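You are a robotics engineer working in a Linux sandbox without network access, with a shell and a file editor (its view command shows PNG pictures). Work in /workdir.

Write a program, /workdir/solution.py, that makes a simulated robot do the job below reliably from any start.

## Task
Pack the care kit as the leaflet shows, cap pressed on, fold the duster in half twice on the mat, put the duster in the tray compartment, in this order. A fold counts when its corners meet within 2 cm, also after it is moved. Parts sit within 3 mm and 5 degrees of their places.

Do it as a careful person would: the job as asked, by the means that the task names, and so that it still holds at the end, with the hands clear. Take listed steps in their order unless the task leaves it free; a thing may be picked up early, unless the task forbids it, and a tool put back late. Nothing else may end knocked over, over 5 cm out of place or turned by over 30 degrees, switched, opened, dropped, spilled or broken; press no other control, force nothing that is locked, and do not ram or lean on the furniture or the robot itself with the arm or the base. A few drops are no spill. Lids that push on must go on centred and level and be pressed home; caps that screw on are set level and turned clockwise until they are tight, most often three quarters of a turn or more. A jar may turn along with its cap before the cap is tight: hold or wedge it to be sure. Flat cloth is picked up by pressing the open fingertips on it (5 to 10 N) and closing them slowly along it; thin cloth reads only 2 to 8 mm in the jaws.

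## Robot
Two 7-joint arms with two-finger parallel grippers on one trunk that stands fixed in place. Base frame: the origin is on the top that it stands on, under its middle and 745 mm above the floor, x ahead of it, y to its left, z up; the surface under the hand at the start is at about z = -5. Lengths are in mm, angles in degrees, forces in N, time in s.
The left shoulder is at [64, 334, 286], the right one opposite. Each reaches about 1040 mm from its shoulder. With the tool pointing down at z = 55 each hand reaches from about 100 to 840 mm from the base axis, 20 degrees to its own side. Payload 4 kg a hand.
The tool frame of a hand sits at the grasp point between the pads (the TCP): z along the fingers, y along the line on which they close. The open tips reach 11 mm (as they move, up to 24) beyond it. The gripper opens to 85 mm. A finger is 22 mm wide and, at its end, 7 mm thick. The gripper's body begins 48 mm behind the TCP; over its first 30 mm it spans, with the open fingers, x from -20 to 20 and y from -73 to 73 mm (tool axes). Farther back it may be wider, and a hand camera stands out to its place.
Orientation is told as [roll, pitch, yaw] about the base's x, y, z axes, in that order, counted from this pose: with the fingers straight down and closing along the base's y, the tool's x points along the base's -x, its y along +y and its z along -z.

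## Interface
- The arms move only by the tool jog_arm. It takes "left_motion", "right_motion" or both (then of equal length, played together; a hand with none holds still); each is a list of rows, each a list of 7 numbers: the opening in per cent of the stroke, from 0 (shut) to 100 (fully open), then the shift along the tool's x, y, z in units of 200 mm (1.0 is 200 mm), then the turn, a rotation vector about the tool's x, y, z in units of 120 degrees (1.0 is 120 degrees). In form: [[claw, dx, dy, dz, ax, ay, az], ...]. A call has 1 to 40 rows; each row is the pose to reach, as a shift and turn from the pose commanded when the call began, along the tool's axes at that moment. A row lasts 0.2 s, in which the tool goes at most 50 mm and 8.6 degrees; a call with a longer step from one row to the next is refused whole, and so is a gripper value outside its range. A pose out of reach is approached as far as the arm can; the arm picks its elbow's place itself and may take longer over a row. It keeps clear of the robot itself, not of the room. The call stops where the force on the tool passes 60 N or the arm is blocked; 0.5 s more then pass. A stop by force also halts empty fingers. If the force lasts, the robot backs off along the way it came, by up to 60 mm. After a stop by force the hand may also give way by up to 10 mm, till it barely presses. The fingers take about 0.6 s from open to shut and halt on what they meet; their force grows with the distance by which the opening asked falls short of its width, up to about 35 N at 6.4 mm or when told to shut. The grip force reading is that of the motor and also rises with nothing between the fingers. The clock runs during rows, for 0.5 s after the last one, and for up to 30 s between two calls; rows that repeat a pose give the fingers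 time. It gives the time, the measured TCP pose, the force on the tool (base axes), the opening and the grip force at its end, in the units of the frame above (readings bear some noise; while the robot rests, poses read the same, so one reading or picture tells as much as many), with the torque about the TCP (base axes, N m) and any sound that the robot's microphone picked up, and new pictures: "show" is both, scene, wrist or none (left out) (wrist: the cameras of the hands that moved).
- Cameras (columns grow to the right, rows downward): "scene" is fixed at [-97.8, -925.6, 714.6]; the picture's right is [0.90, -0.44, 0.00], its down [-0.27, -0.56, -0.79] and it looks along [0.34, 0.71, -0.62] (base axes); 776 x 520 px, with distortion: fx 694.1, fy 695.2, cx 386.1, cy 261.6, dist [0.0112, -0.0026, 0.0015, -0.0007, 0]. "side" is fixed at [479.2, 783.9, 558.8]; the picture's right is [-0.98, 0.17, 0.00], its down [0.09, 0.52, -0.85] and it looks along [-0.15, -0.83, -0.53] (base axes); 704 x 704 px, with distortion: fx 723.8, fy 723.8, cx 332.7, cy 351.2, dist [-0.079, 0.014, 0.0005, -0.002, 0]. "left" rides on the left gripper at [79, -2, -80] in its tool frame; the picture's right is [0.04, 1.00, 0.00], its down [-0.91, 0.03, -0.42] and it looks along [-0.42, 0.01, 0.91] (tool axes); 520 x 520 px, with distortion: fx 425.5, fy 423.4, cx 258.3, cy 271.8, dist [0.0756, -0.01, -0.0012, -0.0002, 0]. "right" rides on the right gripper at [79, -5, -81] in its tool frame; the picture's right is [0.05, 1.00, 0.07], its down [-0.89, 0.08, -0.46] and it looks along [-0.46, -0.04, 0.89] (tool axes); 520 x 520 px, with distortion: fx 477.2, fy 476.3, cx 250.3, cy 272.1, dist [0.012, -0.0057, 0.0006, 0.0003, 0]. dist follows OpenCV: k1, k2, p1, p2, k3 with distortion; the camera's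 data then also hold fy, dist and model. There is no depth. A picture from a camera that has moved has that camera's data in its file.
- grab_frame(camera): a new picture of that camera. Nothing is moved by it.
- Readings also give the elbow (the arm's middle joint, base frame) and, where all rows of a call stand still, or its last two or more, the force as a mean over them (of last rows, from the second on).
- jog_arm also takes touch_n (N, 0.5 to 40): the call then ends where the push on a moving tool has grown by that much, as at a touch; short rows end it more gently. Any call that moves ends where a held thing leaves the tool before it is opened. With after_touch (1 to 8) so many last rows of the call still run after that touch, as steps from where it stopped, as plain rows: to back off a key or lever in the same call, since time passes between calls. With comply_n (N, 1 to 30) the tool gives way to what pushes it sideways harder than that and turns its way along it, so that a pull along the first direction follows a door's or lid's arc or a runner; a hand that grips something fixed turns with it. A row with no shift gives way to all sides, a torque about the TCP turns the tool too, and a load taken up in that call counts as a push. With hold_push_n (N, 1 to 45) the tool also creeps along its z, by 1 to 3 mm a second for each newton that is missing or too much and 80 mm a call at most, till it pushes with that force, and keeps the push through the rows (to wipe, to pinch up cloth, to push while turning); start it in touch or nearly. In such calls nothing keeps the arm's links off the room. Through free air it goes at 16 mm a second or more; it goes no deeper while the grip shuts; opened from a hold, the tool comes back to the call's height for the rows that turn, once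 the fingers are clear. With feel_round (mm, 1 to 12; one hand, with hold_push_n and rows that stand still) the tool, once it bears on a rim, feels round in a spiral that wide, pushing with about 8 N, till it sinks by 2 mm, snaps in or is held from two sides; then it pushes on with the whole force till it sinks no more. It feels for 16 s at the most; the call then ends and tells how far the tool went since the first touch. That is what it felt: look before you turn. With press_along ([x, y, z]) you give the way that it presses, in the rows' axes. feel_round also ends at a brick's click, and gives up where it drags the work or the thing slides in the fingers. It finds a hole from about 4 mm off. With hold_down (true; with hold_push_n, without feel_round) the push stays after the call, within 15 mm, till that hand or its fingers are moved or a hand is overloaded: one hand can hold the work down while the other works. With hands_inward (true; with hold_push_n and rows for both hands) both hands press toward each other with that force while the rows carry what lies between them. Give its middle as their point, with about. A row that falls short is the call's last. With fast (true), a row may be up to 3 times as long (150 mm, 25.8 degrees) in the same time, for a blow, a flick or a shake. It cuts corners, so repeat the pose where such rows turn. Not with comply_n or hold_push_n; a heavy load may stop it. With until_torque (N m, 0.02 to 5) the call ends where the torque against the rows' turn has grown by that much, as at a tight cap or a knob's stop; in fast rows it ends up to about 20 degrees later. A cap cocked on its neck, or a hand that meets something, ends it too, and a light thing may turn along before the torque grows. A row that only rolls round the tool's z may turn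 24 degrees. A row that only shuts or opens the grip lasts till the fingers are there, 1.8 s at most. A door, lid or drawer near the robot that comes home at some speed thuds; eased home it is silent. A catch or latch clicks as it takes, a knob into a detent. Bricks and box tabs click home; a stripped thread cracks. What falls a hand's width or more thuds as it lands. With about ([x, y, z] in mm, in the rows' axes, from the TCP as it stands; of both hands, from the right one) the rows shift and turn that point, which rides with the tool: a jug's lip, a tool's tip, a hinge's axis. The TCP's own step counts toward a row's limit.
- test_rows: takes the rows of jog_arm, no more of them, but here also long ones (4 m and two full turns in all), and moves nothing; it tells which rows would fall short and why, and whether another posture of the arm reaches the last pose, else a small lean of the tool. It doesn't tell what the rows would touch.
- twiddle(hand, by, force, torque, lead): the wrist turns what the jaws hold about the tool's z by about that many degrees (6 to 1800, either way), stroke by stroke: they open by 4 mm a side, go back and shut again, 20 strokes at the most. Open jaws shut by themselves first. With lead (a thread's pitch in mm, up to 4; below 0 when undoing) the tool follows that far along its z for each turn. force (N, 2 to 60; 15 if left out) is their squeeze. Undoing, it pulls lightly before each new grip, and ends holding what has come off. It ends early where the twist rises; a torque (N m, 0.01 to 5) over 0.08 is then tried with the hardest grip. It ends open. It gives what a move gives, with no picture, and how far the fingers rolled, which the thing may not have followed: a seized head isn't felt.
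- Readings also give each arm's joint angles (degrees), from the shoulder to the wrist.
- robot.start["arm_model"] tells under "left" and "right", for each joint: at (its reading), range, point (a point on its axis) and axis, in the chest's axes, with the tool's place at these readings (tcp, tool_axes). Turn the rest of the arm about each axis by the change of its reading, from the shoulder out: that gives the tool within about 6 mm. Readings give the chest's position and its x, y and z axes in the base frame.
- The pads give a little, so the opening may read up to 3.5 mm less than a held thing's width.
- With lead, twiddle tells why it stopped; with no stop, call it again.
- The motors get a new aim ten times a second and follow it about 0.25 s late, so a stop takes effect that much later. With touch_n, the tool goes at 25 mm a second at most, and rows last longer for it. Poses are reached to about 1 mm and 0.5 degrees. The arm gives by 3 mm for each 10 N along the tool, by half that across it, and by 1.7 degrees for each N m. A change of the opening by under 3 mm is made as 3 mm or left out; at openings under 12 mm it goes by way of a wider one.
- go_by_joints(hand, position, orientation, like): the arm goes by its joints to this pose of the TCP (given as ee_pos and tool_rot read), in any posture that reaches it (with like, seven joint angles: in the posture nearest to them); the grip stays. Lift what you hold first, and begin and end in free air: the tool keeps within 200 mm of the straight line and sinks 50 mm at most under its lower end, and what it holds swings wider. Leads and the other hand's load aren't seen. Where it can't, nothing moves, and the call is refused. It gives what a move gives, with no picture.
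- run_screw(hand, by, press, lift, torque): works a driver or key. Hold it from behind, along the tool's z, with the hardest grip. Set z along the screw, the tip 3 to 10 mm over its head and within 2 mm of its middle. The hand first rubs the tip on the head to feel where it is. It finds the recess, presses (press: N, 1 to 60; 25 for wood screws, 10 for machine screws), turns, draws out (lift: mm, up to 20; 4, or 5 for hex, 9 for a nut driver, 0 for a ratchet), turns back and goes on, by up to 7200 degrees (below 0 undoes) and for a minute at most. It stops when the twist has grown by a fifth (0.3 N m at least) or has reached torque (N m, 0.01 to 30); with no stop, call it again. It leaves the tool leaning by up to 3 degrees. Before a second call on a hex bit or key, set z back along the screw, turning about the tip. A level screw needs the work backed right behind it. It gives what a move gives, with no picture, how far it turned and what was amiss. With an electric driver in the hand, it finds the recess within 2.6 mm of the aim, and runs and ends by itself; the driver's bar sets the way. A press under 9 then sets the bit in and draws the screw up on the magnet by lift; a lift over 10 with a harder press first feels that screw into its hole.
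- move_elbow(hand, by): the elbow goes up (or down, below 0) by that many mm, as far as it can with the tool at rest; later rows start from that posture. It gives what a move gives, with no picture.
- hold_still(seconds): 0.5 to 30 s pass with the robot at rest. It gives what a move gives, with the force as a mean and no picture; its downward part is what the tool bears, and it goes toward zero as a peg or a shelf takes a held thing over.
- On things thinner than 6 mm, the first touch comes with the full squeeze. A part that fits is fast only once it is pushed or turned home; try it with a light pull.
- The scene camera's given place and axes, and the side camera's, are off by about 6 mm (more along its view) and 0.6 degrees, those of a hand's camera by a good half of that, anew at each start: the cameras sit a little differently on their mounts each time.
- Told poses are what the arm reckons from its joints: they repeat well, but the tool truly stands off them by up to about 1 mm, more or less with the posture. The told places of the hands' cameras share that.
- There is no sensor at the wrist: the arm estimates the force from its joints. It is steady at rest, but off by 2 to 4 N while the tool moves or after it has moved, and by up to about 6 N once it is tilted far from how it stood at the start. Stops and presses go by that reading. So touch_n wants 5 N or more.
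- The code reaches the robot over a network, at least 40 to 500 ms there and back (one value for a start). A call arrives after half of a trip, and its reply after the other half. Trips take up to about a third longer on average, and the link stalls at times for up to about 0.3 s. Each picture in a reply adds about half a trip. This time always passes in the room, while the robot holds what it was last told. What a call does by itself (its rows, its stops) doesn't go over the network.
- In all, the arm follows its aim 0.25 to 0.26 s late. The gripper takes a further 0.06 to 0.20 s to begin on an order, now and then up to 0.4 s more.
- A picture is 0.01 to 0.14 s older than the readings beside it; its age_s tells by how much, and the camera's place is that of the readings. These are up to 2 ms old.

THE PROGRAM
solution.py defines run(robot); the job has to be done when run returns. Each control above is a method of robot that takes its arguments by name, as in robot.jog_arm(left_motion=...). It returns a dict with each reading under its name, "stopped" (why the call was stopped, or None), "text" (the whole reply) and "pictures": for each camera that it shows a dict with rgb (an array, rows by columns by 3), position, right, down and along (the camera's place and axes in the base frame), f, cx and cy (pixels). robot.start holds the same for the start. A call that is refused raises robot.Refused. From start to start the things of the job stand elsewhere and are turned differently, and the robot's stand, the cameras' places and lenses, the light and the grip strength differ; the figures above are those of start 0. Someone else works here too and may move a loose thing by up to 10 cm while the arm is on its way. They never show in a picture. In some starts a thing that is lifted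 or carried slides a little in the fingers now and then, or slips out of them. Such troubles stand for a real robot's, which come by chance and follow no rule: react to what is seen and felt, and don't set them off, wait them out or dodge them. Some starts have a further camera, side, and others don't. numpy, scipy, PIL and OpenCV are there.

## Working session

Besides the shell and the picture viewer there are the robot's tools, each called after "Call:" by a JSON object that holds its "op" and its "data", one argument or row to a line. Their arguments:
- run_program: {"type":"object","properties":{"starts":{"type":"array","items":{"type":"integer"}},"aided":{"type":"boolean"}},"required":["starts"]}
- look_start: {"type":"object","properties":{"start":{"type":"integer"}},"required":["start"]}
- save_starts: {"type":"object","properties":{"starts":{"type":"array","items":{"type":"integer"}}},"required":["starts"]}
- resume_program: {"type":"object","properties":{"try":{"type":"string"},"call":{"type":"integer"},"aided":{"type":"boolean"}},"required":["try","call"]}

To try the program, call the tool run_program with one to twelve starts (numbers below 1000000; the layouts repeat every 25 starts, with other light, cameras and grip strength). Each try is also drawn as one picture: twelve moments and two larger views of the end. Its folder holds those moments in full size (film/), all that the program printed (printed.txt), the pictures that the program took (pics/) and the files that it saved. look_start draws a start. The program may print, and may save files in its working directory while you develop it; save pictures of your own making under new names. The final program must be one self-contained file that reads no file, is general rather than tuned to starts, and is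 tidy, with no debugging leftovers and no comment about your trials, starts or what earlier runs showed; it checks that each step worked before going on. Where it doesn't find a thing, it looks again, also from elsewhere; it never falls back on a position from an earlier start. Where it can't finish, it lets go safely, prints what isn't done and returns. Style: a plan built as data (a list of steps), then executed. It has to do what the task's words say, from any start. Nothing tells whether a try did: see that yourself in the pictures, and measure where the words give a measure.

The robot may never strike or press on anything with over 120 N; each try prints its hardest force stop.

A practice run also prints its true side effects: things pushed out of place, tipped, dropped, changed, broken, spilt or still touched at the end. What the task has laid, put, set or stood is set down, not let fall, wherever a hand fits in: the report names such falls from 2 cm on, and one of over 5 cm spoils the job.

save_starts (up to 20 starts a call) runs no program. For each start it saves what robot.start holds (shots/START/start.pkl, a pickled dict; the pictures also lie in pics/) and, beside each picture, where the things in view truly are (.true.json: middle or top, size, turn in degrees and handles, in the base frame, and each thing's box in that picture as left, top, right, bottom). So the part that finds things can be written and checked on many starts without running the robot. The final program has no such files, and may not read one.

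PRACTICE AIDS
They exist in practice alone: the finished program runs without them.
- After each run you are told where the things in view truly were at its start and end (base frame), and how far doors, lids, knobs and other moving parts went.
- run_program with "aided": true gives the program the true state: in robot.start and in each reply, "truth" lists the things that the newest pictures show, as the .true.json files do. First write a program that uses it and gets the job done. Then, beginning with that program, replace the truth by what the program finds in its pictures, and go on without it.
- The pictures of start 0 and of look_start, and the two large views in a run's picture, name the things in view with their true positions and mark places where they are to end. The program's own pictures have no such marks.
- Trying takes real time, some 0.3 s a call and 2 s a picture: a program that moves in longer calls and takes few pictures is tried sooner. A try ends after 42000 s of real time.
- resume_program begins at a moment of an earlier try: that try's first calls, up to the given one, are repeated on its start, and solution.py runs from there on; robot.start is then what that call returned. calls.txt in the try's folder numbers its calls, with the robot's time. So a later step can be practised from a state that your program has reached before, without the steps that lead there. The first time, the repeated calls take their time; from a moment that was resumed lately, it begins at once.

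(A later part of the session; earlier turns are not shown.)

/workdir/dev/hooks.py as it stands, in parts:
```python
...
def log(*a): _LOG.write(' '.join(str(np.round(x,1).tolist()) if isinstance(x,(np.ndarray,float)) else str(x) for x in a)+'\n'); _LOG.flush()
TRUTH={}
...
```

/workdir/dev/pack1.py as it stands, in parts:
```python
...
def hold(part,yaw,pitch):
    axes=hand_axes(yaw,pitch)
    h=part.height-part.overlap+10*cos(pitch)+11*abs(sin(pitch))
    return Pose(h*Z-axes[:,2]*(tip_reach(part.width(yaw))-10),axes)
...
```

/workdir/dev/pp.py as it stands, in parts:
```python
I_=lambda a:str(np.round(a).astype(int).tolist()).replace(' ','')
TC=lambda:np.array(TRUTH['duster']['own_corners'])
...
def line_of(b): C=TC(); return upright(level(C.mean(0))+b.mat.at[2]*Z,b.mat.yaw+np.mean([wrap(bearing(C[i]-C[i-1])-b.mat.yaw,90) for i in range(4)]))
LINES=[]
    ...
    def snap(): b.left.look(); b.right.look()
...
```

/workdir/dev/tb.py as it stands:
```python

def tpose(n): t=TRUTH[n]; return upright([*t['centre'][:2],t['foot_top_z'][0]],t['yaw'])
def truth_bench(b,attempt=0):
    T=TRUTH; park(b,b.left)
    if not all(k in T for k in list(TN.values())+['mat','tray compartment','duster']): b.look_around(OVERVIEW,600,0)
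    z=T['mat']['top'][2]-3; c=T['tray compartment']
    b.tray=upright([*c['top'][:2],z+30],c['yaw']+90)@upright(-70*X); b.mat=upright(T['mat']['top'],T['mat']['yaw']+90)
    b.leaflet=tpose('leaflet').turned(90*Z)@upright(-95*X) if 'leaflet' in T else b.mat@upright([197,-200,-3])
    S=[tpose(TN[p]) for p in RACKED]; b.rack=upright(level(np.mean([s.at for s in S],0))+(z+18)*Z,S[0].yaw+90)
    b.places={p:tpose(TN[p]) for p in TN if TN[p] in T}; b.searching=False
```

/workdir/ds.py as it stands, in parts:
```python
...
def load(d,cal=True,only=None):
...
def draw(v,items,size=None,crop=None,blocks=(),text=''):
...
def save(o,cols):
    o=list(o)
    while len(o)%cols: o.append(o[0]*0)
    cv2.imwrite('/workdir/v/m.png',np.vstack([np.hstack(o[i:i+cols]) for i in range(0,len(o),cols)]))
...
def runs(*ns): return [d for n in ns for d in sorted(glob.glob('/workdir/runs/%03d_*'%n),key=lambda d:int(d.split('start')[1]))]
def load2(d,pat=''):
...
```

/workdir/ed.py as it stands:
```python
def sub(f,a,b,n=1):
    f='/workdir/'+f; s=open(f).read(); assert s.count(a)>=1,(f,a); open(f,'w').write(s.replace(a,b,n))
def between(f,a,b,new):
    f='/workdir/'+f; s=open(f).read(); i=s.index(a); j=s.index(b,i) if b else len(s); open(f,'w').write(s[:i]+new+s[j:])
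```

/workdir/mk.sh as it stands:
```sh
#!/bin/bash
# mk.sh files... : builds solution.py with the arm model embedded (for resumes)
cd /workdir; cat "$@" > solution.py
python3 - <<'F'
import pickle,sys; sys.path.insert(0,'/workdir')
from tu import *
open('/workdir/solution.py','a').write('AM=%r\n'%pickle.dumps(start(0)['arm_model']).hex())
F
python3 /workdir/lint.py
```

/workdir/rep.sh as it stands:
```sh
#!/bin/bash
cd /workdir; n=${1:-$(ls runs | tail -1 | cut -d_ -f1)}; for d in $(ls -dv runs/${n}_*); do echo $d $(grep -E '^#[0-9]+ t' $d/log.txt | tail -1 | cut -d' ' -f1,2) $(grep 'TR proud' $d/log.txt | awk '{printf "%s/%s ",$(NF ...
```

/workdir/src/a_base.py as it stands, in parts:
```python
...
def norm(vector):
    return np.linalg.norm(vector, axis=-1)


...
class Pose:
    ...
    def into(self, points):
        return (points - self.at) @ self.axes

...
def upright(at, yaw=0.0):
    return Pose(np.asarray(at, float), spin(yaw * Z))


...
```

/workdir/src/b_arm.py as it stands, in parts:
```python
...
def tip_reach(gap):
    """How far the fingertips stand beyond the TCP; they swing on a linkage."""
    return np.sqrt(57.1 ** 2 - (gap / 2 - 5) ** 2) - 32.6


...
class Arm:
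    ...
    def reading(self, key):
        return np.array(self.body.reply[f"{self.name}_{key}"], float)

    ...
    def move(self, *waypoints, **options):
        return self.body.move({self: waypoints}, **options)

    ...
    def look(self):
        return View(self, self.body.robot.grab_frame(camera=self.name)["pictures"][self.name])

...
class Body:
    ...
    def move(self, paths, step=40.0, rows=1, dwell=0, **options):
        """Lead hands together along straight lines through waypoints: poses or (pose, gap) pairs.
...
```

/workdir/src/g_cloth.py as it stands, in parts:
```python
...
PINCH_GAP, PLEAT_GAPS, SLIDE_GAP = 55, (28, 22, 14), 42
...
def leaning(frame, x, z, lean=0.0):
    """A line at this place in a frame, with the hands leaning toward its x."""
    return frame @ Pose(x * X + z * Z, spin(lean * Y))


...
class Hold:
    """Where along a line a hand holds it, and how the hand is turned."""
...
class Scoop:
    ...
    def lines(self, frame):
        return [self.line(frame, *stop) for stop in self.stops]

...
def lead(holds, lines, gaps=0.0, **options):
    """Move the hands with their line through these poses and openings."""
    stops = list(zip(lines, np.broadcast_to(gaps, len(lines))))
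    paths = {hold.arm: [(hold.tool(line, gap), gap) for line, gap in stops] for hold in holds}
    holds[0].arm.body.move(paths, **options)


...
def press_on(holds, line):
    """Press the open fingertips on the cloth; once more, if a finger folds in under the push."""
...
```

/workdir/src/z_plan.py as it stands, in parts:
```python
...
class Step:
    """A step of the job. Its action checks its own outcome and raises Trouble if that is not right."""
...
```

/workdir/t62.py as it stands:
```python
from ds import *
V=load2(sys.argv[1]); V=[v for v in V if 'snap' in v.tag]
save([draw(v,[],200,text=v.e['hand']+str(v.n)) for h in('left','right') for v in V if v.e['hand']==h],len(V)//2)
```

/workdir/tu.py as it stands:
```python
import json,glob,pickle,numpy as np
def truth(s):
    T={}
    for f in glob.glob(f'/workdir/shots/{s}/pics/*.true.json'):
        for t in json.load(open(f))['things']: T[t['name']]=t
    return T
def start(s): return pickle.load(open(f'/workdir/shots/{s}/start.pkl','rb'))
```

```bash
cd /workdir && ./rep.sh
```

```text
runs/114_start0 #64 t106.8
> k -2 113 1 d-3.4 [[-124,141],[-122,-138],[132,-138],[127,140]] top 17 | back [-129,-129,133,131] 13
> k -1 113 1 d-1.8 [[-123,139],[-119,-139],[128,-139],[121,139]] top 17 | back [-130,-127,129,124] 14
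> k 1 113 1 d0.1 [[-121,141],[-119,-138],[129,-139],[119,140]] top 19 | back [-127,-121,129,121] 16
> k -3 113 1 d-4.4 [[-117,140],[-115,-138],[121,-138],[113,140]] top 27 | back [-118,-122,121,115] 24
> k 0 113 1 d-1.0 [[-104,142],[-116,-136],[122,-139],[109,140]] top 34 | back [-115,-119,122,113] 21
> k 2 113 1 d0.4 [[-104,141],[-109,-137],[119,-138],[102,140]] top 31 | back [-113,-116,120,111] 26
runs/114_start5 #65 t122.9
> k 2 113 1 d-0.1 [[-124,140],[-124,-138],[126,-140],[129,139]] top 16 | back [-127,-130,130,130] 13
> k -2 113 1 d-3.5 [[-120,138],[-120,-140],[130,-138],[117,142]] top 19 | back [-121,-127,132,118] 17
> k -1 113 1 d-2.3 [[-109,141],[-119,-138],[129,-137],[110,140]] top 29 | back [-110,-119,129,110] 31
> k 1 113 1 d-0.6 [[-101,140],[-111,-137],[128,-136],[98,141]] top 35 | back [-102,-121,130,99] 34
> k -3 113 1 d-5.2 [[-90,143],[-117,-136],[121,-137],[85,139]] top 47 | back [-97,-121,122,93] 36
> k 0 113 1 d-1.4 [[-87,140],[-109,-138],[125,-136],[80,139]] top 39 | back [-97,-117,125,81] 41
runs/114_start12 #64 t104.7
> k 2 113 1 d1.3 [[-126,139],[-124,-139],[128,-139],[125,139]] top 15 | back [-129,-130,131,130] 12
> k -2 113 1 d-2.1 [[-121,139],[-121,-140],[131,-138],[120,140]] top 19 | back [-122,-126,132,124] 20
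> k -1 113 1 d-1.2 [[-119,138],[-120,-140],[123,-141],[118,137]] top 26 | back [-119,-121,123,118] 26
> k 1 113 1 d0.7 [[-109,142],[-118,-138],[120,-138],[108,140]] top 32 | back [-113,-119,120,115] 28
> k -3 113 1 d-3.6 [[-104,140],[-109,-140],[118,-140],[107,139]] top 33 | back [-106,-114,118,111] 32
> k 0 113 1 d0.0 [[-102,139],[-105,-139],[103,-141],[100,137]] top 36 | back [-103,-114,103,105] 35
runs/114_start419 #64 t102.5
> k 2 113 1 d1.7 [[-124,142],[-127,-137],[128,-140],[131,139]] top 16 | back [-126,-132,131,131] 14
> k -2 113 1 d-3.2 [[-119,140],[-121,-139],[132,-138],[119,141]] top 18 | back [-120,-126,132,121] 18
> k -1 113 1 d-2.8 [[-98,144],[-122,-133],[121,-139],[111,139]] top 34 | back [-101,-125,122,113] 33
> k 1 113 1 d-0.4 [[-98,140],[-119,-137],[119,-139],[98,140]] top 39 | back [-99,-121,119,98] 32
> k -3 113 1 d-4.1 [[-87,140],[-110,-137],[120,-137],[86,140]] top 36 | back [-97,-115,121,96] 30
> k 0 113 1 d0.4 [[-99,137],[-104,-141],[115,-137],[82,140]] top 33 | back [-99,-114,116,83] 31
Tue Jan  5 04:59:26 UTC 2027
```

```bash
cd /workdir && cat > t63.py <<'E'
from ds import *
o=[]
for d in runs(int(sys.argv[1])):
    V=[v for v in load2(d) if 'snap' in v.tag]; L=pickle.load(open(d+'/lines.pkl','rb'))
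    h='left' if L[0][3][0][1]==90 else 'right'
    o+=[draw(v,[],190,text=d[-6:]+h+str(l[0])) for v,l in zip([v for v in V if v.e['hand']==h],L)]
save(o,int(sys.argv[2]))
E
python3 t63.py 114 6
```

```text
(no output)
```

View /workdir/v/m.png

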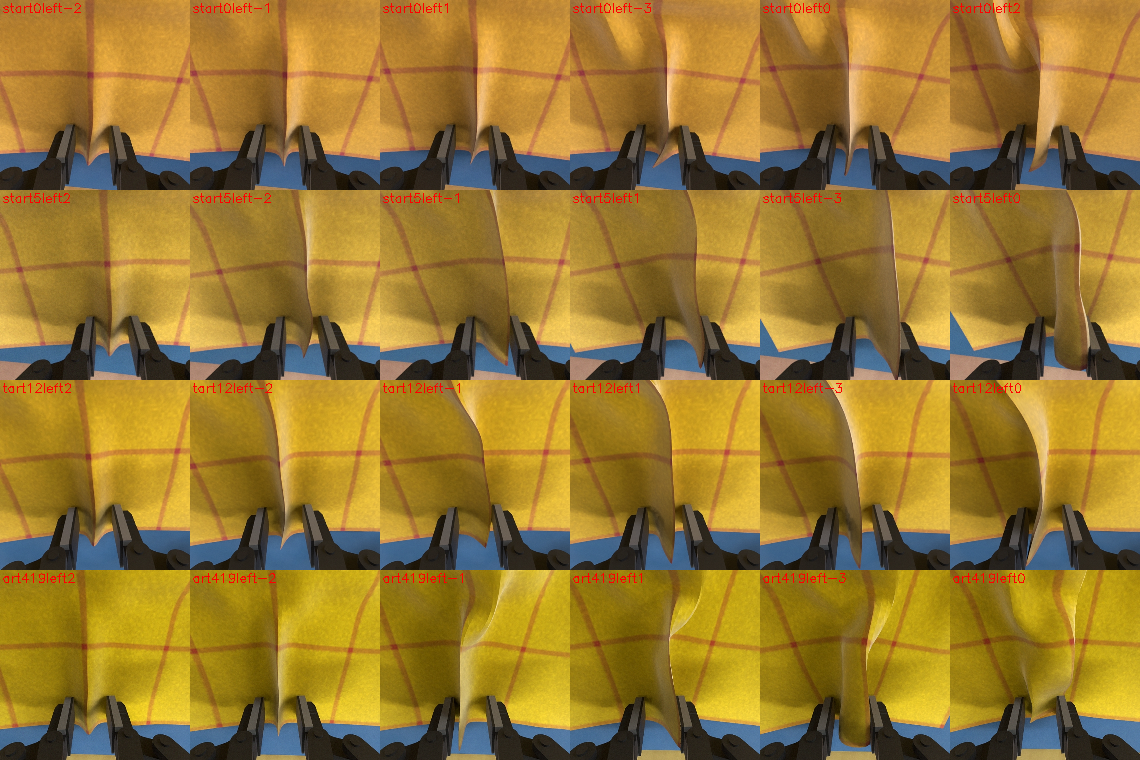

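```bash
cd /workdir && python3 - <<'E'
from ed import *
s=open('dev/pp.py').read()
i=s.index("    K=[0,2")
s=s[:i]+'''    for k,n,lag in K:
        line=line_of(b); lead(holds,[line+30*Z],55); press_on(holds,line); y=line.axes[:,1]; N=n+abs(lag)
        g=lambda h,i:np.interp(i-max(0,lag*np.sign(-h.place)),(0,n),(55,28))
        ok=body.move({h.arm:[(h.arm.aim+k*min(1,2*i/N)*np.sign(h.place)*y,g(h,i)) for i in range(1,N+1)] for h in holds},dwell=1,hold_push_n=8); snap(); LINES.append(((k,n,lag),line.at,line.axes,[(h.place,h.yaw) for h in holds]))
        A=line.into(TC())[:,0]; top=TRUTH['duster']['top_z']-line.at[2]
        side=leaning(line,85,0); lead(holds,[line+10*Z,line+45*Z,side+45*Z],[34,42,42],step=12)
        lead(holds, [side + 13 * Z], SLIDE_GAP, step=15); lead(holds, [side + 3 * Z], SLIDE_GAP, step=4, dwell=1)
        body.move({h.arm:[h.arm.aim] for h in holds},dwell=3,hold_push_n=7)
        body.move({h.arm:[h.arm.aim+34*line.axes[:,0]] for h in holds},step=4,dwell=1,hold_push_n=7)
        body.move({h.arm:[h.arm.aim+15*Z,h.arm.aim+40*Z] for h in holds},rows=2); b.right.look()
        log('REP >',k,n,lag,int(ok),I_(A),'top',round(top),'| back',I_(line.into(TC())[:,0]),round(TRUTH['duster']['top_z']-line.at[2]))
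    pickle.dump(LINES,open('lines.pkl','wb'))
K=[(0,7,3),(0,7,-3),(0,7,2),(3,7,3),(3,7,-3),(0,18,3)]
PLAN=[Step('bench',cloth_bench),Step('x',go,(),1)]
'''
open('dev/pp.py','w').write(s)
E
./mk.sh src/[a-z]_*.py dev/hooks.py dev/hooks2.py dev/tb.py dev/pp.py
```

```text
(no output)
```

Call:
{"op": "run_program", "data": {
  "starts": [419,0,5],
  "aided": true
}}

```text
start 419: the program ran to its end; ended at 163 s after 95 calls; force stops 0; side effects: ck duster is still touched; picture: runs/115_start419/film.png
truly, at the start (base frame, mm): small wax tin middle [415.0, -424.0, 5.0], turned 115.0 degrees; cork block middle [595.0, -327.0, 8.0], turned -140.0 degrees; oil bottle middle [173.0, -186.0, 33.0], turned -149.0 degrees; wax brush middle [275.0, -368.0, 40.0], turned -87.0 degrees; beech wax stick middle [425.0, -359.0, 25.0], turned -87.0 degrees; walnut wax stick middle [325.0, -365.0, 25.0], turned -87.0 degrees; white wax stick middle [375.0, -362.0, 25.0], turned -87.0 degrees; bottle cap middle [131.0, -292.0, 0.0], turned 50.0 degrees; duster middle [356.0, 206.0, -4.0], its own corners [[195.0, 313.0, -5.0], [244.0, 47.0, -5.0], [517.0, 96.0, -5.0], [469.0, 363.0, -5.0]], 99% lying open; mat top [366.0, 188.0, -6.0], turned -87.0 degrees; tray compartment top [460.0, -106.0, -3.0], turned -86.0 degrees; leaflet middle [669.0, -17.0, 124.0], turned -87.0 degrees; wooden tray middle [390.0, -112.0, 6.0], turned -86.0 degrees
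truly, at the end (base frame, mm): small wax tin middle [415.0, -424.0, 5.0], turned 115.0 degrees; cork block middle [595.0, -327.0, 8.0], turned -140.0 degrees; oil bottle middle [173.0, -186.0, 33.0], turned -149.0 degrees; wax brush middle [275.0, -368.0, 40.0], turned -87.0 degrees; beech wax stick middle [425.0, -359.0, 25.0], turned -87.0 degrees; walnut wax stick middle [325.0, -365.0, 25.0], turned -87.0 degrees; white wax stick middle [375.0, -362.0, 25.0], turned -87.0 degrees; bottle cap middle [131.0, -292.0, 0.0], turned 50.0 degrees; duster middle [476.0, 227.0, -2.0], its own corners [[315.0, 340.0, -5.0], [371.0, 67.0, -5.0], [622.0, 123.0, 57.0], [588.0, 385.0, -8.0]], 97% lying open; mat top [366.0, 188.0, -6.0], turned -87.0 degrees; tray compartment top [460.0, -106.0, -3.0], turned -86.0 degrees; leaflet middle [694.0, -22.0, 124.0], turned -87.0 degrees; wooden tray middle [390.0, -112.0, 6.0], turned -86.0 degrees

start 0: the program ran to its end; ended at 163 s after 95 calls; force stops 0; side effects: care kit leaflet is still touched; picture: runs/115_start0/film.png
truly, at the start (base frame, mm): small wax tin middle [188.0, -312.0, 9.0], turned 12.0 degrees; cork block middle [263.0, -353.0, 12.0], turned -151.0 degrees; oil bottle middle [489.0, -401.0, 37.0], turned 14.0 degrees; wax brush middle [296.0, -426.0, 44.0], turned -85.0 degrees; beech wax stick middle [396.0, -418.0, 29.0], turned -85.0 degrees; walnut wax stick middle [446.0, -413.0, 29.0], turned -85.0 degrees; white wax stick middle [346.0, -422.0, 29.0], turned -85.0 degrees; bottle cap middle [341.0, -558.0, 4.0], turned 50.0 degrees; duster middle [384.0, 146.0, 0.0], its own corners [[222.0, 251.0, -1.0], [274.0, -15.0, -1.0], [547.0, 39.0, -1.0], [495.0,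 305.0, -1.0]], 99% lying open; mat top [373.0, 133.0, -2.0], turned -85.0 degrees; tray compartment top [469.0, -162.0, 1.0], turned -82.0 degrees; wooden tray middle [400.0, -171.0, 10.0], turned -82.0 degrees; leaflet middle [680.0, -34.0, 128.0], turned -85.0 degrees
truly, at the end (base frame, mm): small wax tin middle [188.0, -312.0, 9.0], turned 12.0 degrees; cork block middle [263.0, -353.0, 12.0], turned -151.0 degrees; oil bottle middle [489.0, -401.0, 37.0], turned 14.0 degrees; wax brush middle [296.0, -426.0, 44.0], turned -85.0 degrees; beech wax stick middle [396.0, -418.0, 29.0], turned -85.0 degrees; walnut wax stick middle [446.0, -413.0, 29.0], turned -85.0 degrees; white wax stick middle [346.0, -422.0, 29.0], turned -85.0 degrees; bottle cap middle [341.0, -558.0, 4.0], turned 50.0 degrees; duster middle [483.0, 171.0, -1.0], its own corners [[336.0, 293.0, -1.0], [372.0, 17.0, -1.0], [602.0, 44.0, -4.0], [612.0, 317.0, -4.0]], 93% lying open; mat top [373.0, 133.0, -2.0], turned -85.0 degrees; tray compartment top [469.0, -162.0, 1.0], turned -82.0 degrees; leaflet middle [723.0, -31.0, 140.0], turned -85.0 degrees; wooden tray middle [400.0, -171.0, 10.0], turned -82.0 degrees

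start 5: the program ran to its end; ended at 180 s after 96 calls; force stops 0; side effects: none; picture: runs/115_start5/film.png
truly, at the start (base frame, mm): small wax tin middle [502.0, -208.0, 12.0], turned 178.0 degrees; cork block middle [349.0, -372.0, 15.0], turned -129.0 degrees; oil bottle middle [574.0, -225.0, 40.0], turned 164.0 degrees; wax brush middle [331.0, -317.0, 47.0], turned -84.0 degrees; beech wax stick middle [381.0, -312.0, 32.0], turned -84.0 degrees; walnut wax stick middle [282.0, -322.0, 32.0], turned -84.0 degrees; white wax stick middle [431.0, -306.0, 32.0], turned -84.0 degrees; bottle cap middle [258.0, -371.0, 6.0], turned 93.0 degrees; duster middle [331.0, 259.0, 2.0], its own corners [[161.0, 352.0, 1.0], [233.0, 91.0, 1.0], [501.0, 165.0, 1.0], [429.0, 427.0, 1.0]], 99% lying open; mat top [346.0, 238.0, 1.0], turned -84.0 degrees; tray compartment top [446.0, -64.0, 4.0], turned -81.0 degrees; leaflet middle [660.0, 66.0, 131.0], turned -84.0 degrees; wooden tray middle [377.0, -75.0, 13.0], turned -81.0 degrees
truly, at the end (base frame, mm): small wax tin middle [502.0, -208.0, 12.0], turned 178.0 degrees; cork block middle [349.0, -372.0, 15.0], turned -129.0 degrees; oil bottle middle [574.0, -225.0, 40.0], turned 164.0 degrees; wax brush middle [331.0, -317.0, 47.0], turned -84.0 degrees; beech wax stick middle [381.0, -312.0, 32.0], turned -84.0 degrees; walnut wax stick middle [282.0, -322.0, 32.0], turned -84.0 degrees; white wax stick middle [431.0, -306.0, 32.0], turned -84.0 degrees; bottle cap middle [258.0, -371.0, 6.0], turned 93.0 degrees; duster middle [427.0, 293.0, 2.0], its own corners [[255.0, 383.0, 1.0], [345.0, 119.0, 1.0], [578.0, 193.0, -2.0], [520.0, 464.0, -2.0]], 97% lying open; mat top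 [346.0, 238.0, 1.0], turned -84.0 degrees; tray compartment top [446.0, -64.0, 4.0], turned -81.0 degrees; leaflet middle [679.0, 54.0, 131.0], turned -84.0 degrees; wooden tray middle [377.0, -75.0, 13.0], turned -81.0 degrees
```

```bash
cd /workdir && ./rep.sh; python3 t63.py 115 6
```

```text
runs/115_start0 #94 t162.9
> 0 7 3 1 [-125,-123,130,126] top 16 | back [-125,-114,157,147] 11
> 0 7 -3 1 [-129,-120,137,128] top 17 | back [-117,-112,150,160] 14
> 0 7 2 1 [-126,-117,131,126] top 17 | back [-118,-113,144,155] 14
> 3 7 3 1 [-122,-119,129,134] top 16 | back [-112,-112,133,166] 20
> 3 7 -3 1 [-127,-112,123,127] top 17 | back [-119,-114,123,158] 15
> 0 18 3 1 [-124,-110,115,137] top 17 | back [-113,-114,117,164] 15
runs/115_start5 #95 t179.6
> 0 7 3 1 [-126,-123,128,130] top 16 | back [-117,-116,158,158] 7
> 0 7 -3 1 [-128,-122,133,122] top 17 | back [-126,-112,161,149] 6
> 0 7 2 1 [-134,-119,131,124] top 16 | back [-129,-114,151,147] 10
> 3 7 3 1 [-131,-117,133,136] top 16 | back [-114,-115,143,161] 13
> 3 7 -3 1 [-130,-117,130,126] top 16 | back [-130,-117,137,147] 14
> 0 18 3 0 [-128,-126,127,134] top 14 | back [-115,-110,135,162] 14
runs/115_start419 #94 t162.6
> 0 7 3 1 [-125,-128,131,131] top 16 | back [-115,-115,159,155] 10
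> 0 7 -3 1 [-119,-122,137,130] top 22 | back [-115,-111,163,160] 4
> 0 7 2 1 [-135,-124,135,130] top 16 | back [-115,-116,152,159] 16
> 3 7 3 1 [-124,-121,129,134] top 17 | back [-115,-115,150,161] 18
> 3 7 -3 1 [-128,-122,129,133] top 16 | back [-113,-121,140,164] 27
> 0 18 3 0 [-130,-128,130,125] top 29 | back [-126,-106,150,150] 63
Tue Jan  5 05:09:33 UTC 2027
```

View /workdir/v/m.png

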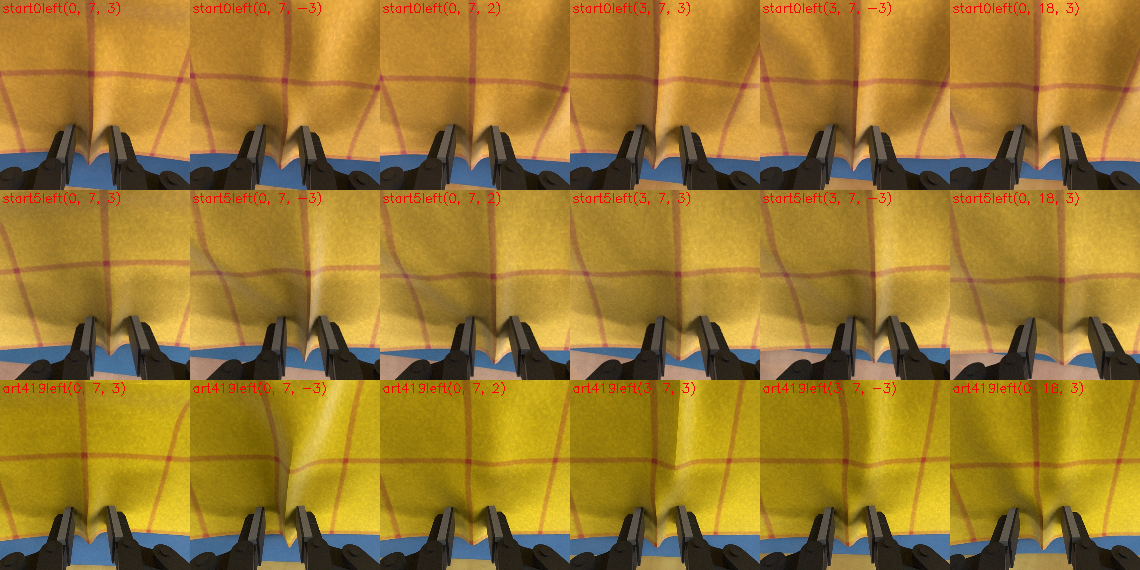

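```bash
cd /workdir && cat > dev/r12.py <<'E'
def go(b,a):
    line=upright([358.5,204.7,-4.7],10.5); holds=[Hold(b.right,-113,90),Hold(b.left,113,90)]; body=b.body
    log('REP >',{k:v for k,v in body.reply.items() if k.endswith(('ee_pos','gap','force','stopped'))})
    for a in (b.left,b.right): a.aim_gap=55
    def snap(): b.left.look(); b.right.look(); log('REP >',line.into(np.array(TRUTH['duster']['own_corners'])))
    snap()
    body.move({hold.arm: [(hold.arm.aim, 28)] for hold in holds}, rows=7, dwell=1, hold_push_n=8); snap()
PLAN=[Step('x',go,(),1)]
E
./mk.sh src/[a-z]_*.py dev/hooks.py dev/hooks2.py dev/r12.py
```

```text
(no output)
```

Call:
{"op": "resume_program", "data": {
  "try": "106_start419",
  "call": 422,
  "aided": true
}}

```text
start 419: the program ran to its end; ended at 705 s after 7 calls; force stops 0; side effects: ck duster is still touched; picture: runs/116_start419/film.png
truly, at the start (base frame, mm): small wax tin middle [415.0, -424.0, 5.0], turned 115.0 degrees; cork block middle [595.0, -327.0, 8.0], turned -140.0 degrees; oil bottle middle [173.0, -186.0, 33.0], turned -149.0 degrees; wax brush middle [275.0, -368.0, 40.0], turned -87.0 degrees; beech wax stick middle [425.0, -359.0, 25.0], turned -87.0 degrees; walnut wax stick middle [325.0, -365.0, 25.0], turned -87.0 degrees; white wax stick middle [375.0, -362.0, 25.0], turned -87.0 degrees; bottle cap middle [131.0, -292.0, 0.0], turned 50.0 degrees; duster middle [356.0, 206.0, -4.0], its own corners [[195.0, 313.0, -5.0], [244.0, 47.0, -5.0], [517.0, 96.0, -5.0], [469.0, 363.0, -5.0]], 99% lying open; mat top [366.0, 188.0, -6.0], turned -87.0 degrees; tray compartment top [460.0, -106.0, -3.0], turned -86.0 degrees; leaflet middle [669.0, -17.0, 124.0], turned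 -87.0 degrees; wooden tray middle [390.0, -112.0, 6.0], turned -86.0 degrees
truly, at the end (base frame, mm): small wax tin middle [320.0, -57.0, 21.0], turned -143.0 degrees; cork block middle [334.0, -119.0, 20.0], turned -85.0 degrees; oil bottle middle [336.0, -182.0, 39.0], turned -144.0 degrees; wax brush middle [254.0, -52.0, 42.0], turned -26.0 degrees; beech wax stick middle [259.0, -99.0, 27.0], turned -35.0 degrees; walnut wax stick middle [262.0, -145.0, 27.0], turned -35.0 degrees; white wax stick middle [266.0, -190.0, 27.0], turned -45.0 degrees; bottle cap middle [336.0, -182.0, 78.0], turned 74.0 degrees; duster middle [358.0, 208.0, -3.0], its own corners [[220.0, 327.0, -5.0], [256.0, 50.0, -5.0], [510.0, 94.0, -5.0], [446.0, 366.0, -5.0]], 90% lying open; mat top [366.0, 188.0, -6.0], turned -87.0 degrees; tray compartment top [460.0, -106.0, -3.0], turned -86.0 degrees; wooden tray middle [390.0, -112.0, 6.0], turned -86.0 degrees; leaflet middle [669.0, -17.0, 124.0], turned -87.0 degrees
```

```bash
cd /workdir && grep -v PIC runs/116_start419/log.txt | sed 's/ q \[[^]]*\]//' | cut -c1-460; python3 t62.py runs/116_start419
```

```text
REP STEP x #2
REP > {'stopped': None, 'left_ee_pos': [338.4, 316.5, 15.0], 'left_force': [-4.2, -0.6, 10.6], 'left_mean force': [-3.02, 0.13, 7.46], 'left_finger_gap': 56.0, 'left_finger_force': 4.1, 'right_ee_pos': [378.8, 94.2, 15.5], 'right_force': [-1.3, 0.7, 8.2], 'right_mean force': [-0.97, 0.93, 7.0], 'right_finger_gap': 55.7, 'right_finger_force': 0.6}
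REP > [[-133.9, 142.1, -0.3], [-141.3, -134.2, -0.3], [136.0, -135.8, -0.3], [135.7, 136.9, -0.3]]
#5 t704.2 jog l {'hold_push_n': 8} [338.5, 315.9, 19.1] [-0.3, -0.1, 100.5] F [-4.0, -0.8, 7.5] gap 28.1 0.2 
#5 t704.2 jog r {'hold_push_n': 8} [378.9, 95.6, 19.3] [-0.1, -0.4, 100.3] F [-2.5, 2.3, 8.8] gap 26.7 2.5 
REP > [[-113.9, 145.5, -0.3], [-129.0, -133.4, -0.3], [128.8, -136.5, -0.3], [115.4, 142.7, -0.3]]
REP END
```

View /workdir/v/m.png

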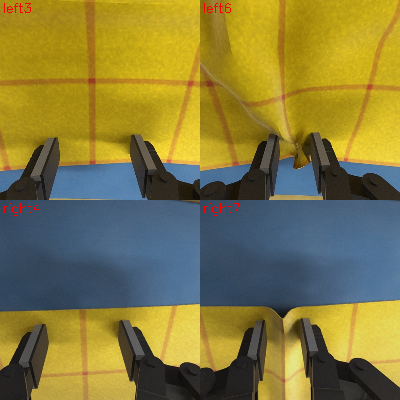

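```bash
cd /workdir && python3 - <<'E'
from ed import *
sub('dev/r12.py','''    body.move({hold.arm: [(hold.arm.aim, 28)] for hold in holds}, rows=7, dwell=1, hold_push_n=8); snap()
''','''    for _ in range(3): body.move({hold.arm: [hold.arm.aim] for hold in holds}, dwell=7, hold_push_n=8); snap()
''')
E
./mk.sh src/[a-z]_*.py dev/hooks.py dev/hooks2.py dev/r12.py
```

```text
(no output)
```

Call:
{"op": "resume_program", "data": {
  "try": "106_start419",
  "call": 422,
  "aided": true
}}

```text
start 419: the program ran to its end; ended at 709 s after 13 calls; force stops 0; side effects: ck duster is still touched; picture: runs/117_start419/film.png
truly, at the start (base frame, mm): small wax tin middle [415.0, -424.0, 5.0], turned 115.0 degrees; cork block middle [595.0, -327.0, 8.0], turned -140.0 degrees; oil bottle middle [173.0, -186.0, 33.0], turned -149.0 degrees; wax brush middle [275.0, -368.0, 40.0], turned -87.0 degrees; beech wax stick middle [425.0, -359.0, 25.0], turned -87.0 degrees; walnut wax stick middle [325.0, -365.0, 25.0], turned -87.0 degrees; white wax stick middle [375.0, -362.0, 25.0], turned -87.0 degrees; bottle cap middle [131.0, -292.0, 0.0], turned 50.0 degrees; duster middle [356.0, 206.0, -4.0], its own corners [[195.0, 313.0, -5.0], [244.0, 47.0, -5.0], [517.0, 96.0, -5.0], [469.0, 363.0, -5.0]], 99% lying open; mat top [366.0, 188.0, -6.0], turned -87.0 degrees; tray compartment top [460.0, -106.0, -3.0], turned -86.0 degrees; leaflet middle [669.0, -17.0, 124.0], turned -87.0 degrees; wooden tray middle [390.0, -112.0, 6.0], turned -86.0 degrees
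truly, at the end (base frame, mm): small wax tin middle [320.0, -57.0, 21.0], turned -143.0 degrees; cork block middle [334.0, -119.0, 20.0], turned -85.0 degrees; oil bottle middle [336.0, -182.0, 39.0], turned -144.0 degrees; wax brush middle [254.0, -52.0, 42.0], turned -26.0 degrees; beech wax stick middle [259.0, -99.0, 27.0], turned -35.0 degrees; walnut wax stick middle [262.0, -145.0, 27.0], turned -35.0 degrees; white wax stick middle [266.0, -190.0, 27.0], turned -45.0 degrees; bottle cap middle [336.0, -182.0, 78.0], turned 74.0 degrees; duster middle [357.0, 206.0, -5.0], its own corners [[201.0, 320.0, -5.0], [244.0, 47.0, -5.0], [517.0, 96.0, -5.0], [467.0, 364.0, -5.0]], 99% lying open; mat top [366.0, 188.0, -6.0], turned -87.0 degrees; tray compartment top [460.0, -106.0, -3.0], turned -86.0 degrees; wooden tray middle [390.0, -112.0, 6.0], turned -86.0 degrees; leaflet middle [669.0, -17.0, 124.0], turned -87.0 degrees
```

```bash
cd /workdir && python3 - <<'E'
from ed import *
sub('dev/r12.py','''    for _ in range(3): body.move({hold.arm: [hold.arm.aim] for hold in holds}, dwell=7, hold_push_n=8); snap()
''','''    body.move({hold.arm: [(hold.arm.aim+(tip_reach(g)-tip_reach(55))*Z,g) for g in np.linspace(55,28,8)[1:]] for hold in holds}, dwell=1); snap()
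''')
E
./mk.sh src/[a-z]_*.py dev/hooks.py dev/hooks2.py dev/r12.py
```

```text
(no output)
```

Call:
{"op": "resume_program", "data": {
  "try": "106_start419",
  "call": 422,
  "aided": true
}}

```text
start 419: the program ran to its end; ended at 704 s after 7 calls; force stops 0; side effects: ck duster is still touched; picture: runs/118_start419/film.png
truly, at the start (base frame, mm): small wax tin middle [415.0, -424.0, 5.0], turned 115.0 degrees; cork block middle [595.0, -327.0, 8.0], turned -140.0 degrees; oil bottle middle [173.0, -186.0, 33.0], turned -149.0 degrees; wax brush middle [275.0, -368.0, 40.0], turned -87.0 degrees; beech wax stick middle [425.0, -359.0, 25.0], turned -87.0 degrees; walnut wax stick middle [325.0, -365.0, 25.0], turned -87.0 degrees; white wax stick middle [375.0, -362.0, 25.0], turned -87.0 degrees; bottle cap middle [131.0, -292.0, 0.0], turned 50.0 degrees; duster middle [356.0, 206.0, -4.0], its own corners [[195.0, 313.0, -5.0], [244.0, 47.0, -5.0], [517.0, 96.0, -5.0], [469.0, 363.0, -5.0]], 99% lying open; mat top [366.0, 188.0, -6.0], turned -87.0 degrees; tray compartment top [460.0, -106.0, -3.0], turned -86.0 degrees; leaflet middle [669.0, -17.0, 124.0], turned -87.0 degrees; wooden tray middle [390.0, -112.0, 6.0], turned -86.0 degrees
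truly, at the end (base frame, mm): small wax tin middle [320.0, -57.0, 21.0], turned -143.0 degrees; cork block middle [334.0, -119.0, 20.0], turned -85.0 degrees; oil bottle middle [336.0, -182.0, 39.0], turned -144.0 degrees; wax brush middle [254.0, -52.0, 42.0], turned -26.0 degrees; beech wax stick middle [259.0, -99.0, 27.0], turned -35.0 degrees; walnut wax stick middle [262.0, -145.0, 27.0], turned -35.0 degrees; white wax stick middle [266.0, -190.0, 27.0], turned -45.0 degrees; bottle cap middle [336.0, -182.0, 78.0], turned 74.0 degrees; duster middle [358.0, 208.0, -4.0], its own corners [[215.0, 326.0, -5.0], [251.0, 49.0, -5.0], [515.0, 95.0, -5.0], [450.0, 366.0, -5.0]], 94% lying open; mat top [366.0, 188.0, -6.0], turned -87.0 degrees; tray compartment top [460.0, -106.0, -3.0], turned -86.0 degrees; wooden tray middle [390.0, -112.0, 6.0], turned -86.0 degrees; leaflet middle [669.0, -17.0, 124.0], turned -87.0 degrees
```

```bash
cd /workdir && for r in 117 118; do grep -vE 'PIC|stopped.: None' runs/${r}_start419/log.txt | sed 's/ q \[[^]]*\]//' | cut -c1-260; done; python3 t62.py runs/118_start419
```

```text
REP STEP x #2
REP > [[-133.9, 142.1, -0.3], [-141.3, -134.2, -0.3], [136.0, -135.8, -0.3], [135.7, 136.9, -0.3]]
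#5 t703.6 jog l {'hold_push_n': 8} [338.4, 316.5, 15.1] [-0.1, 0.1, 100.4] F [-4.2, -0.9, 8.0] gap 56.0 4.2 
#5 t703.6 jog r {'hold_push_n': 8} [378.8, 94.2, 15.5] [0.0, 0.1, 100.5] F [-1.1, 0.7, 7.9] gap 55.7 1.4 
REP > [[-133.9, 142.1, -0.3], [-141.3, -134.2, -0.3], [136.0, -135.8, -0.3], [135.7, 136.9, -0.3]]
#8 t706.0 jog l {'hold_push_n': 8} [338.4, 316.5, 15.1] [0.0, 0.1, 100.4] F [-4.3, -0.8, 7.9] gap 56.0 3.9 
#8 t706.0 jog r {'hold_push_n': 8} [378.8, 94.2, 15.5] [0.0, 0.1, 100.5] F [-1.2, 0.6, 8.1] gap 55.7 0.8 
REP > [[-133.9, 142.1, -0.3], [-141.3, -134.2, -0.3], [136.0, -135.8, -0.3], [135.7, 136.9, -0.3]]
#11 t708.4 jog l {'hold_push_n': 8} [338.4, 316.5, 15.1] [-0.1, 0.1, 100.4] F [-4.4, -0.9, 8.0] gap 56.0 3.9 
#11 t708.4 jog r {'hold_push_n': 8} [378.8, 94.2, 15.5] [0.0, 0.1, 100.6] F [-1.2, 0.8, 8.3] gap 55.7 0.7 
REP > [[-133.9, 142.1, -0.3], [-141.3, -134.2, -0.3], [136.0, -135.8, -0.3], [135.7, 136.9, -0.3]]
REP END
REP STEP x #2
REP > [[-133.9, 142.1, -0.3], [-141.3, -134.2, -0.3], [136.0, -135.8, -0.3], [135.7, 136.9, -0.3]]
#5 t704.0 jog l  [337.4, 315.7, 19.2] [-0.1, -0.2, 100.1] F [-3.4, 0.0, 10.5] gap 27.5 5.4 
#5 t704.0 jog r  [379.8, 95.4, 19.3] [-0.1, -0.1, 100.6] F [0.0, 1.9, 7.1] gap 26.7 2.2 
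REP > [[-119.0, 145.4, -0.3], [-134.1, -133.5, -0.3], [133.9, -136.4, -0.3], [119.4, 141.9, -0.3]]
REP END
```

View /workdir/v/m.png

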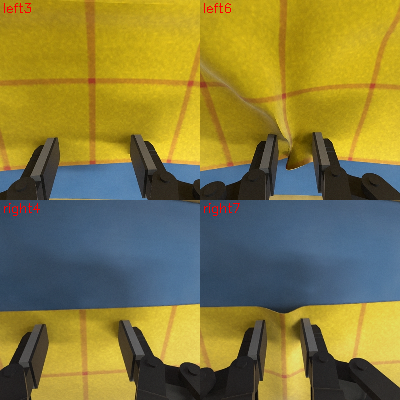

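```bash
cd /workdir && python3 - <<'E'
s=open('dev/pp.py').read()
i=s.index("    for k,n,lag in K")
s=s[:i]+'''    rng=np.random.default_rng(1); O={m:[] for m in 'ab'}; FF={m:[] for m in 'ab'}
    for i in range(36):
        m='ab'[i%2]; line=line_of(b)+np.r_[rng.uniform(-3,3,2),rng.uniform(-1,2)]; C=TC()
        lead(holds, [line + 20 * Z], PINCH_GAP, rows=3)
        lead(holds, [line + 4 * Z], PINCH_GAP, step=8, dwell=1)
        if m=='b': lead(holds, [line + -1 * Z], PINCH_GAP, step=0.7, dwell=1)
        F=[h.arm.reading('force')[2] for h in holds]
        body.move({hold.arm: [hold.arm.aim] for hold in holds}, dwell=7, hold_push_n=8); b.right.look()
        FF[m].append(F+[h.arm.reading('force')[2] for h in holds]+[h.arm.gap for h in holds])
        O[m].append(norm(TC()-C).max())
    for m in O: log('REP >',m,str(np.round(O[m],1).tolist()).replace(' ','').replace('0.0,',','),np.min(FF[m],0),np.max(FF[m],0))
PLAN=[Step('bench',cloth_bench),Step('x',go,(),1)]
'''
open('dev/pq.py','w').write(s)
E
./mk.sh src/[a-z]_*.py dev/hooks.py dev/hooks2.py dev/tb.py dev/pq.py
```

```text
(no output)
```

Call:
{"op": "run_program", "data": {
  "starts": [419,0,12],
  "aided": true
}}

```text
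start 419: the program ran to its end; ended at 244 s after 173 calls; force stops 0; side effects: ck duster is still touched; picture: runs/119_start419/film.png
truly, at the start (base frame, mm): small wax tin middle [415.0, -424.0, 5.0], turned 115.0 degrees; cork block middle [595.0, -327.0, 8.0], turned -140.0 degrees; oil bottle middle [173.0, -186.0, 33.0], turned -149.0 degrees; wax brush middle [275.0, -368.0, 40.0], turned -87.0 degrees; beech wax stick middle [425.0, -359.0, 25.0], turned -87.0 degrees; walnut wax stick middle [325.0, -365.0, 25.0], turned -87.0 degrees; white wax stick middle [375.0, -362.0, 25.0], turned -87.0 degrees; bottle cap middle [131.0, -292.0, 0.0], turned 50.0 degrees; duster middle [356.0, 206.0, -4.0], its own corners [[195.0, 313.0, -5.0], [244.0, 47.0, -5.0], [517.0, 96.0, -5.0], [469.0, 363.0, -5.0]], 99% lying open; mat top [366.0, 188.0, -6.0], turned -87.0 degrees; tray compartment top [460.0, -106.0, -3.0], turned -86.0 degrees; leaflet middle [669.0, -17.0, 124.0], turned -87.0 degrees; wooden tray middle [390.0, -112.0, 6.0], turned -86.0 degrees
truly, at the end (base frame, mm): small wax tin middle [415.0, -424.0, 5.0], turned 115.0 degrees; cork block middle [595.0, -327.0, 8.0], turned -140.0 degrees; oil bottle middle [173.0, -186.0, 33.0], turned -149.0 degrees; wax brush middle [275.0, -368.0, 40.0], turned -87.0 degrees; beech wax stick middle [425.0, -359.0, 25.0], turned -87.0 degrees; walnut wax stick middle [325.0, -365.0, 25.0], turned -87.0 degrees; white wax stick middle [375.0, -362.0, 25.0], turned -87.0 degrees; bottle cap middle [131.0, -292.0, 0.0], turned 50.0 degrees; duster middle [357.0, 206.0, -5.0], its own corners [[200.0, 318.0, -5.0], [249.0, 45.0, -5.0], [515.0, 94.0, -5.0], [465.0, 365.0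, -5.0]], 98% lying open; mat top [366.0, 188.0, -6.0], turned -87.0 degrees; tray compartment top [460.0, -106.0, -3.0], turned -86.0 degrees; wooden tray middle [390.0, -112.0, 6.0], turned -86.0 degrees; leaflet middle [669.0, -17.0, 124.0], turned -87.0 degrees

start 0: the program ran to its end; ended at 246 s after 173 calls; force stops 0; side effects: ck duster is still touched; picture: runs/119_start0/film.png
truly, at the start (base frame, mm): small wax tin middle [188.0, -312.0, 9.0], turned 12.0 degrees; cork block middle [263.0, -353.0, 12.0], turned -151.0 degrees; oil bottle middle [489.0, -401.0, 37.0], turned 14.0 degrees; wax brush middle [296.0, -426.0, 44.0], turned -85.0 degrees; beech wax stick middle [396.0, -418.0, 29.0], turned -85.0 degrees; walnut wax stick middle [446.0, -413.0, 29.0], turned -85.0 degrees; white wax stick middle [346.0, -422.0, 29.0], turned -85.0 degrees; bottle cap middle [341.0, -558.0, 4.0], turned 50.0 degrees; duster middle [384.0, 146.0, 0.0], its own corners [[222.0, 251.0, -1.0], [274.0, -15.0, -1.0], [547.0, 39.0, -1.0], [495.0, 305.0, -1.0]], 99% lying open; mat top [373.0, 133.0, -2.0], turned -85.0 degrees; tray compartment top [469.0, -162.0, 1.0], turned -82.0 degrees; wooden tray middle [400.0, -171.0, 10.0], turned -82.0 degrees; leaflet middle [680.0, -34.0, 128.0], turned -85.0 degrees
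truly, at the end (base frame, mm): small wax tin middle [188.0, -312.0, 9.0], turned 12.0 degrees; cork block middle [263.0, -353.0, 12.0], turned -151.0 degrees; oil bottle middle [489.0, -401.0, 37.0], turned 14.0 degrees; wax brush middle [296.0, -426.0, 44.0], turned -85.0 degrees; beech wax stick middle [396.0, -418.0, 29.0], turned -85.0 degrees; walnut wax stick middle [446.0, -413.0, 29.0], turned -85.0 degrees; white wax stick middle [346.0, -422.0, 29.0], turned -85.0 degrees; bottle cap middle [341.0, -558.0, 4.0], turned 50.0 degrees; duster middle [384.0, 145.0, 0.0], its own corners [[224.0, 253.0, -1.0], [275.0, -15.0, -1.0], [543.0, 35.0, -1.0], [495.0, 305.0, -1.0]], 99% lying open; mat top [373.0, 133.0, -2.0], turned -85.0 degrees; tray compartment top [469.0, -162.0, 1.0], turned -82.0 degrees; wooden tray middle [400.0, -171.0, 10.0], turned -82.0 degrees; leaflet middle [680.0, -34.0, 128.0], turned -85.0 degrees

start 12: the program ran to its end; ended at 244 s after 173 calls; force stops 0; side effects: ck duster is still touched; picture: runs/119_start12/film.png
truly, at the start (base frame, mm): small wax tin middle [677.0, -493.0, 12.0], turned -166.0 degrees; cork block middle [428.0, -532.0, 15.0], turned -44.0 degrees; oil bottle middle [730.0, -245.0, 40.0], turned -137.0 degrees; wax brush middle [602.0, -433.0, 47.0], turned -43.0 degrees; beech wax stick middle [670.0, -360.0, 32.0], turned -43.0 degrees; walnut wax stick middle [636.0, -396.0, 32.0], turned -43.0 degrees; white wax stick middle [568.0, -470.0, 32.0], turned -43.0 degrees; bottle cap middle [778.0, -207.0, 7.0], turned -150.0 degrees; duster middle [266.0, -37.0, 2.0], its own corners [[75.0, -70.0, 2.0], [293.0, -229.0, 2.0], [458.0, -6.0, 2.0], [239.0, 155.0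, 2.0]], 99% lying open; mat top [248.0, -6.0, 1.0], turned -43.0 degrees; tray compartment top [532.0, -177.0, 4.0], turned -41.0 degrees; leaflet middle [598.0, 72.0, 131.0], turned -43.0 degrees; wooden tray middle [485.0, -230.0, 13.0], turned -41.0 degrees
truly, at the end (base frame, mm): small wax tin middle [677.0, -493.0, 12.0], turned -166.0 degrees; cork block middle [428.0, -532.0, 15.0], turned -44.0 degrees; oil bottle middle [730.0, -245.0, 40.0], turned -137.0 degrees; wax brush middle [602.0, -433.0, 47.0], turned -43.0 degrees; beech wax stick middle [670.0, -360.0, 32.0], turned -43.0 degrees; walnut wax stick middle [636.0, -396.0, 32.0], turned -43.0 degrees; white wax stick middle [568.0, -470.0, 32.0], turned -43.0 degrees; bottle cap middle [778.0, -207.0, 7.0], turned -150.0 degrees; duster middle [265.0, -37.0, 2.0], its own corners [[75.0, -63.0, 2.0], [293.0, -229.0, 2.0], [458.0, -6.0, 2.0], [230.0, 152.0, 2.0]], 98% lying open; mat top [248.0, -6.0, 1.0], turned -43.0 degrees; tray compartment top [532.0, -177.0, 4.0], turned -41.0 degrees; wooden tray middle [485.0, -230.0, 13.0], turned -41.0 degrees; leaflet middle [598.0, 72.0, 131.0], turned -43.0 degrees
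```

```bash
cd /workdir && ./rep.sh 119 260
```

```text
runs/119_start0 #172 t245.8
> a [,1.0,,,,,,,,,,,,,,,,0.0] [0.0, -0.7, 7.8, 5.8, 54.8, 54.8] [3.5, 3.2, 8.9, 10.3, 56.0, 56.0]
> b [5.0,,,,,,,,,,,,,,,,,0.0] [9.1, 8.1, 6.1, 6.4, 54.8, 54.5] [15.2, 17.0, 9.1, 9.6, 55.2, 55.2]
runs/119_start12 #172 t243.9
> a [,,,,,,,,,,,,,,,,,0.0] [0.0, 0.9, 7.3, 6.5, 55.6, 55.6] [1.8, 2.5, 10.0, 10.1, 56.0, 55.6]
> b [,,,,,,,,,,,,,,9.5,,,0.0] [8.4, 8.9, 6.8, 4.9, 55.2, 55.2] [16.1, 15.1, 9.3, 9.5, 56.0, 55.6]
runs/119_start419 #172 t244.3
> a [,1.0,1.0,,,1.0,1.0,1.0,1.0,,,,,,,,,1.0] [0.8, -1.2, 6.9, 6.3, 54.5, 55.1] [5.0, 1.5, 9.6, 9.9, 55.7, 56.0]
> b [7.8,,,,,,1.0,1.0,,,,,1.0,,,,,1.0] [9.6, 7.6, 6.8, 6.5, 54.5, 55.1] [16.0, 16.0, 9.2, 9.2, 55.1, 56.0]
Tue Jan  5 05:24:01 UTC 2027
```

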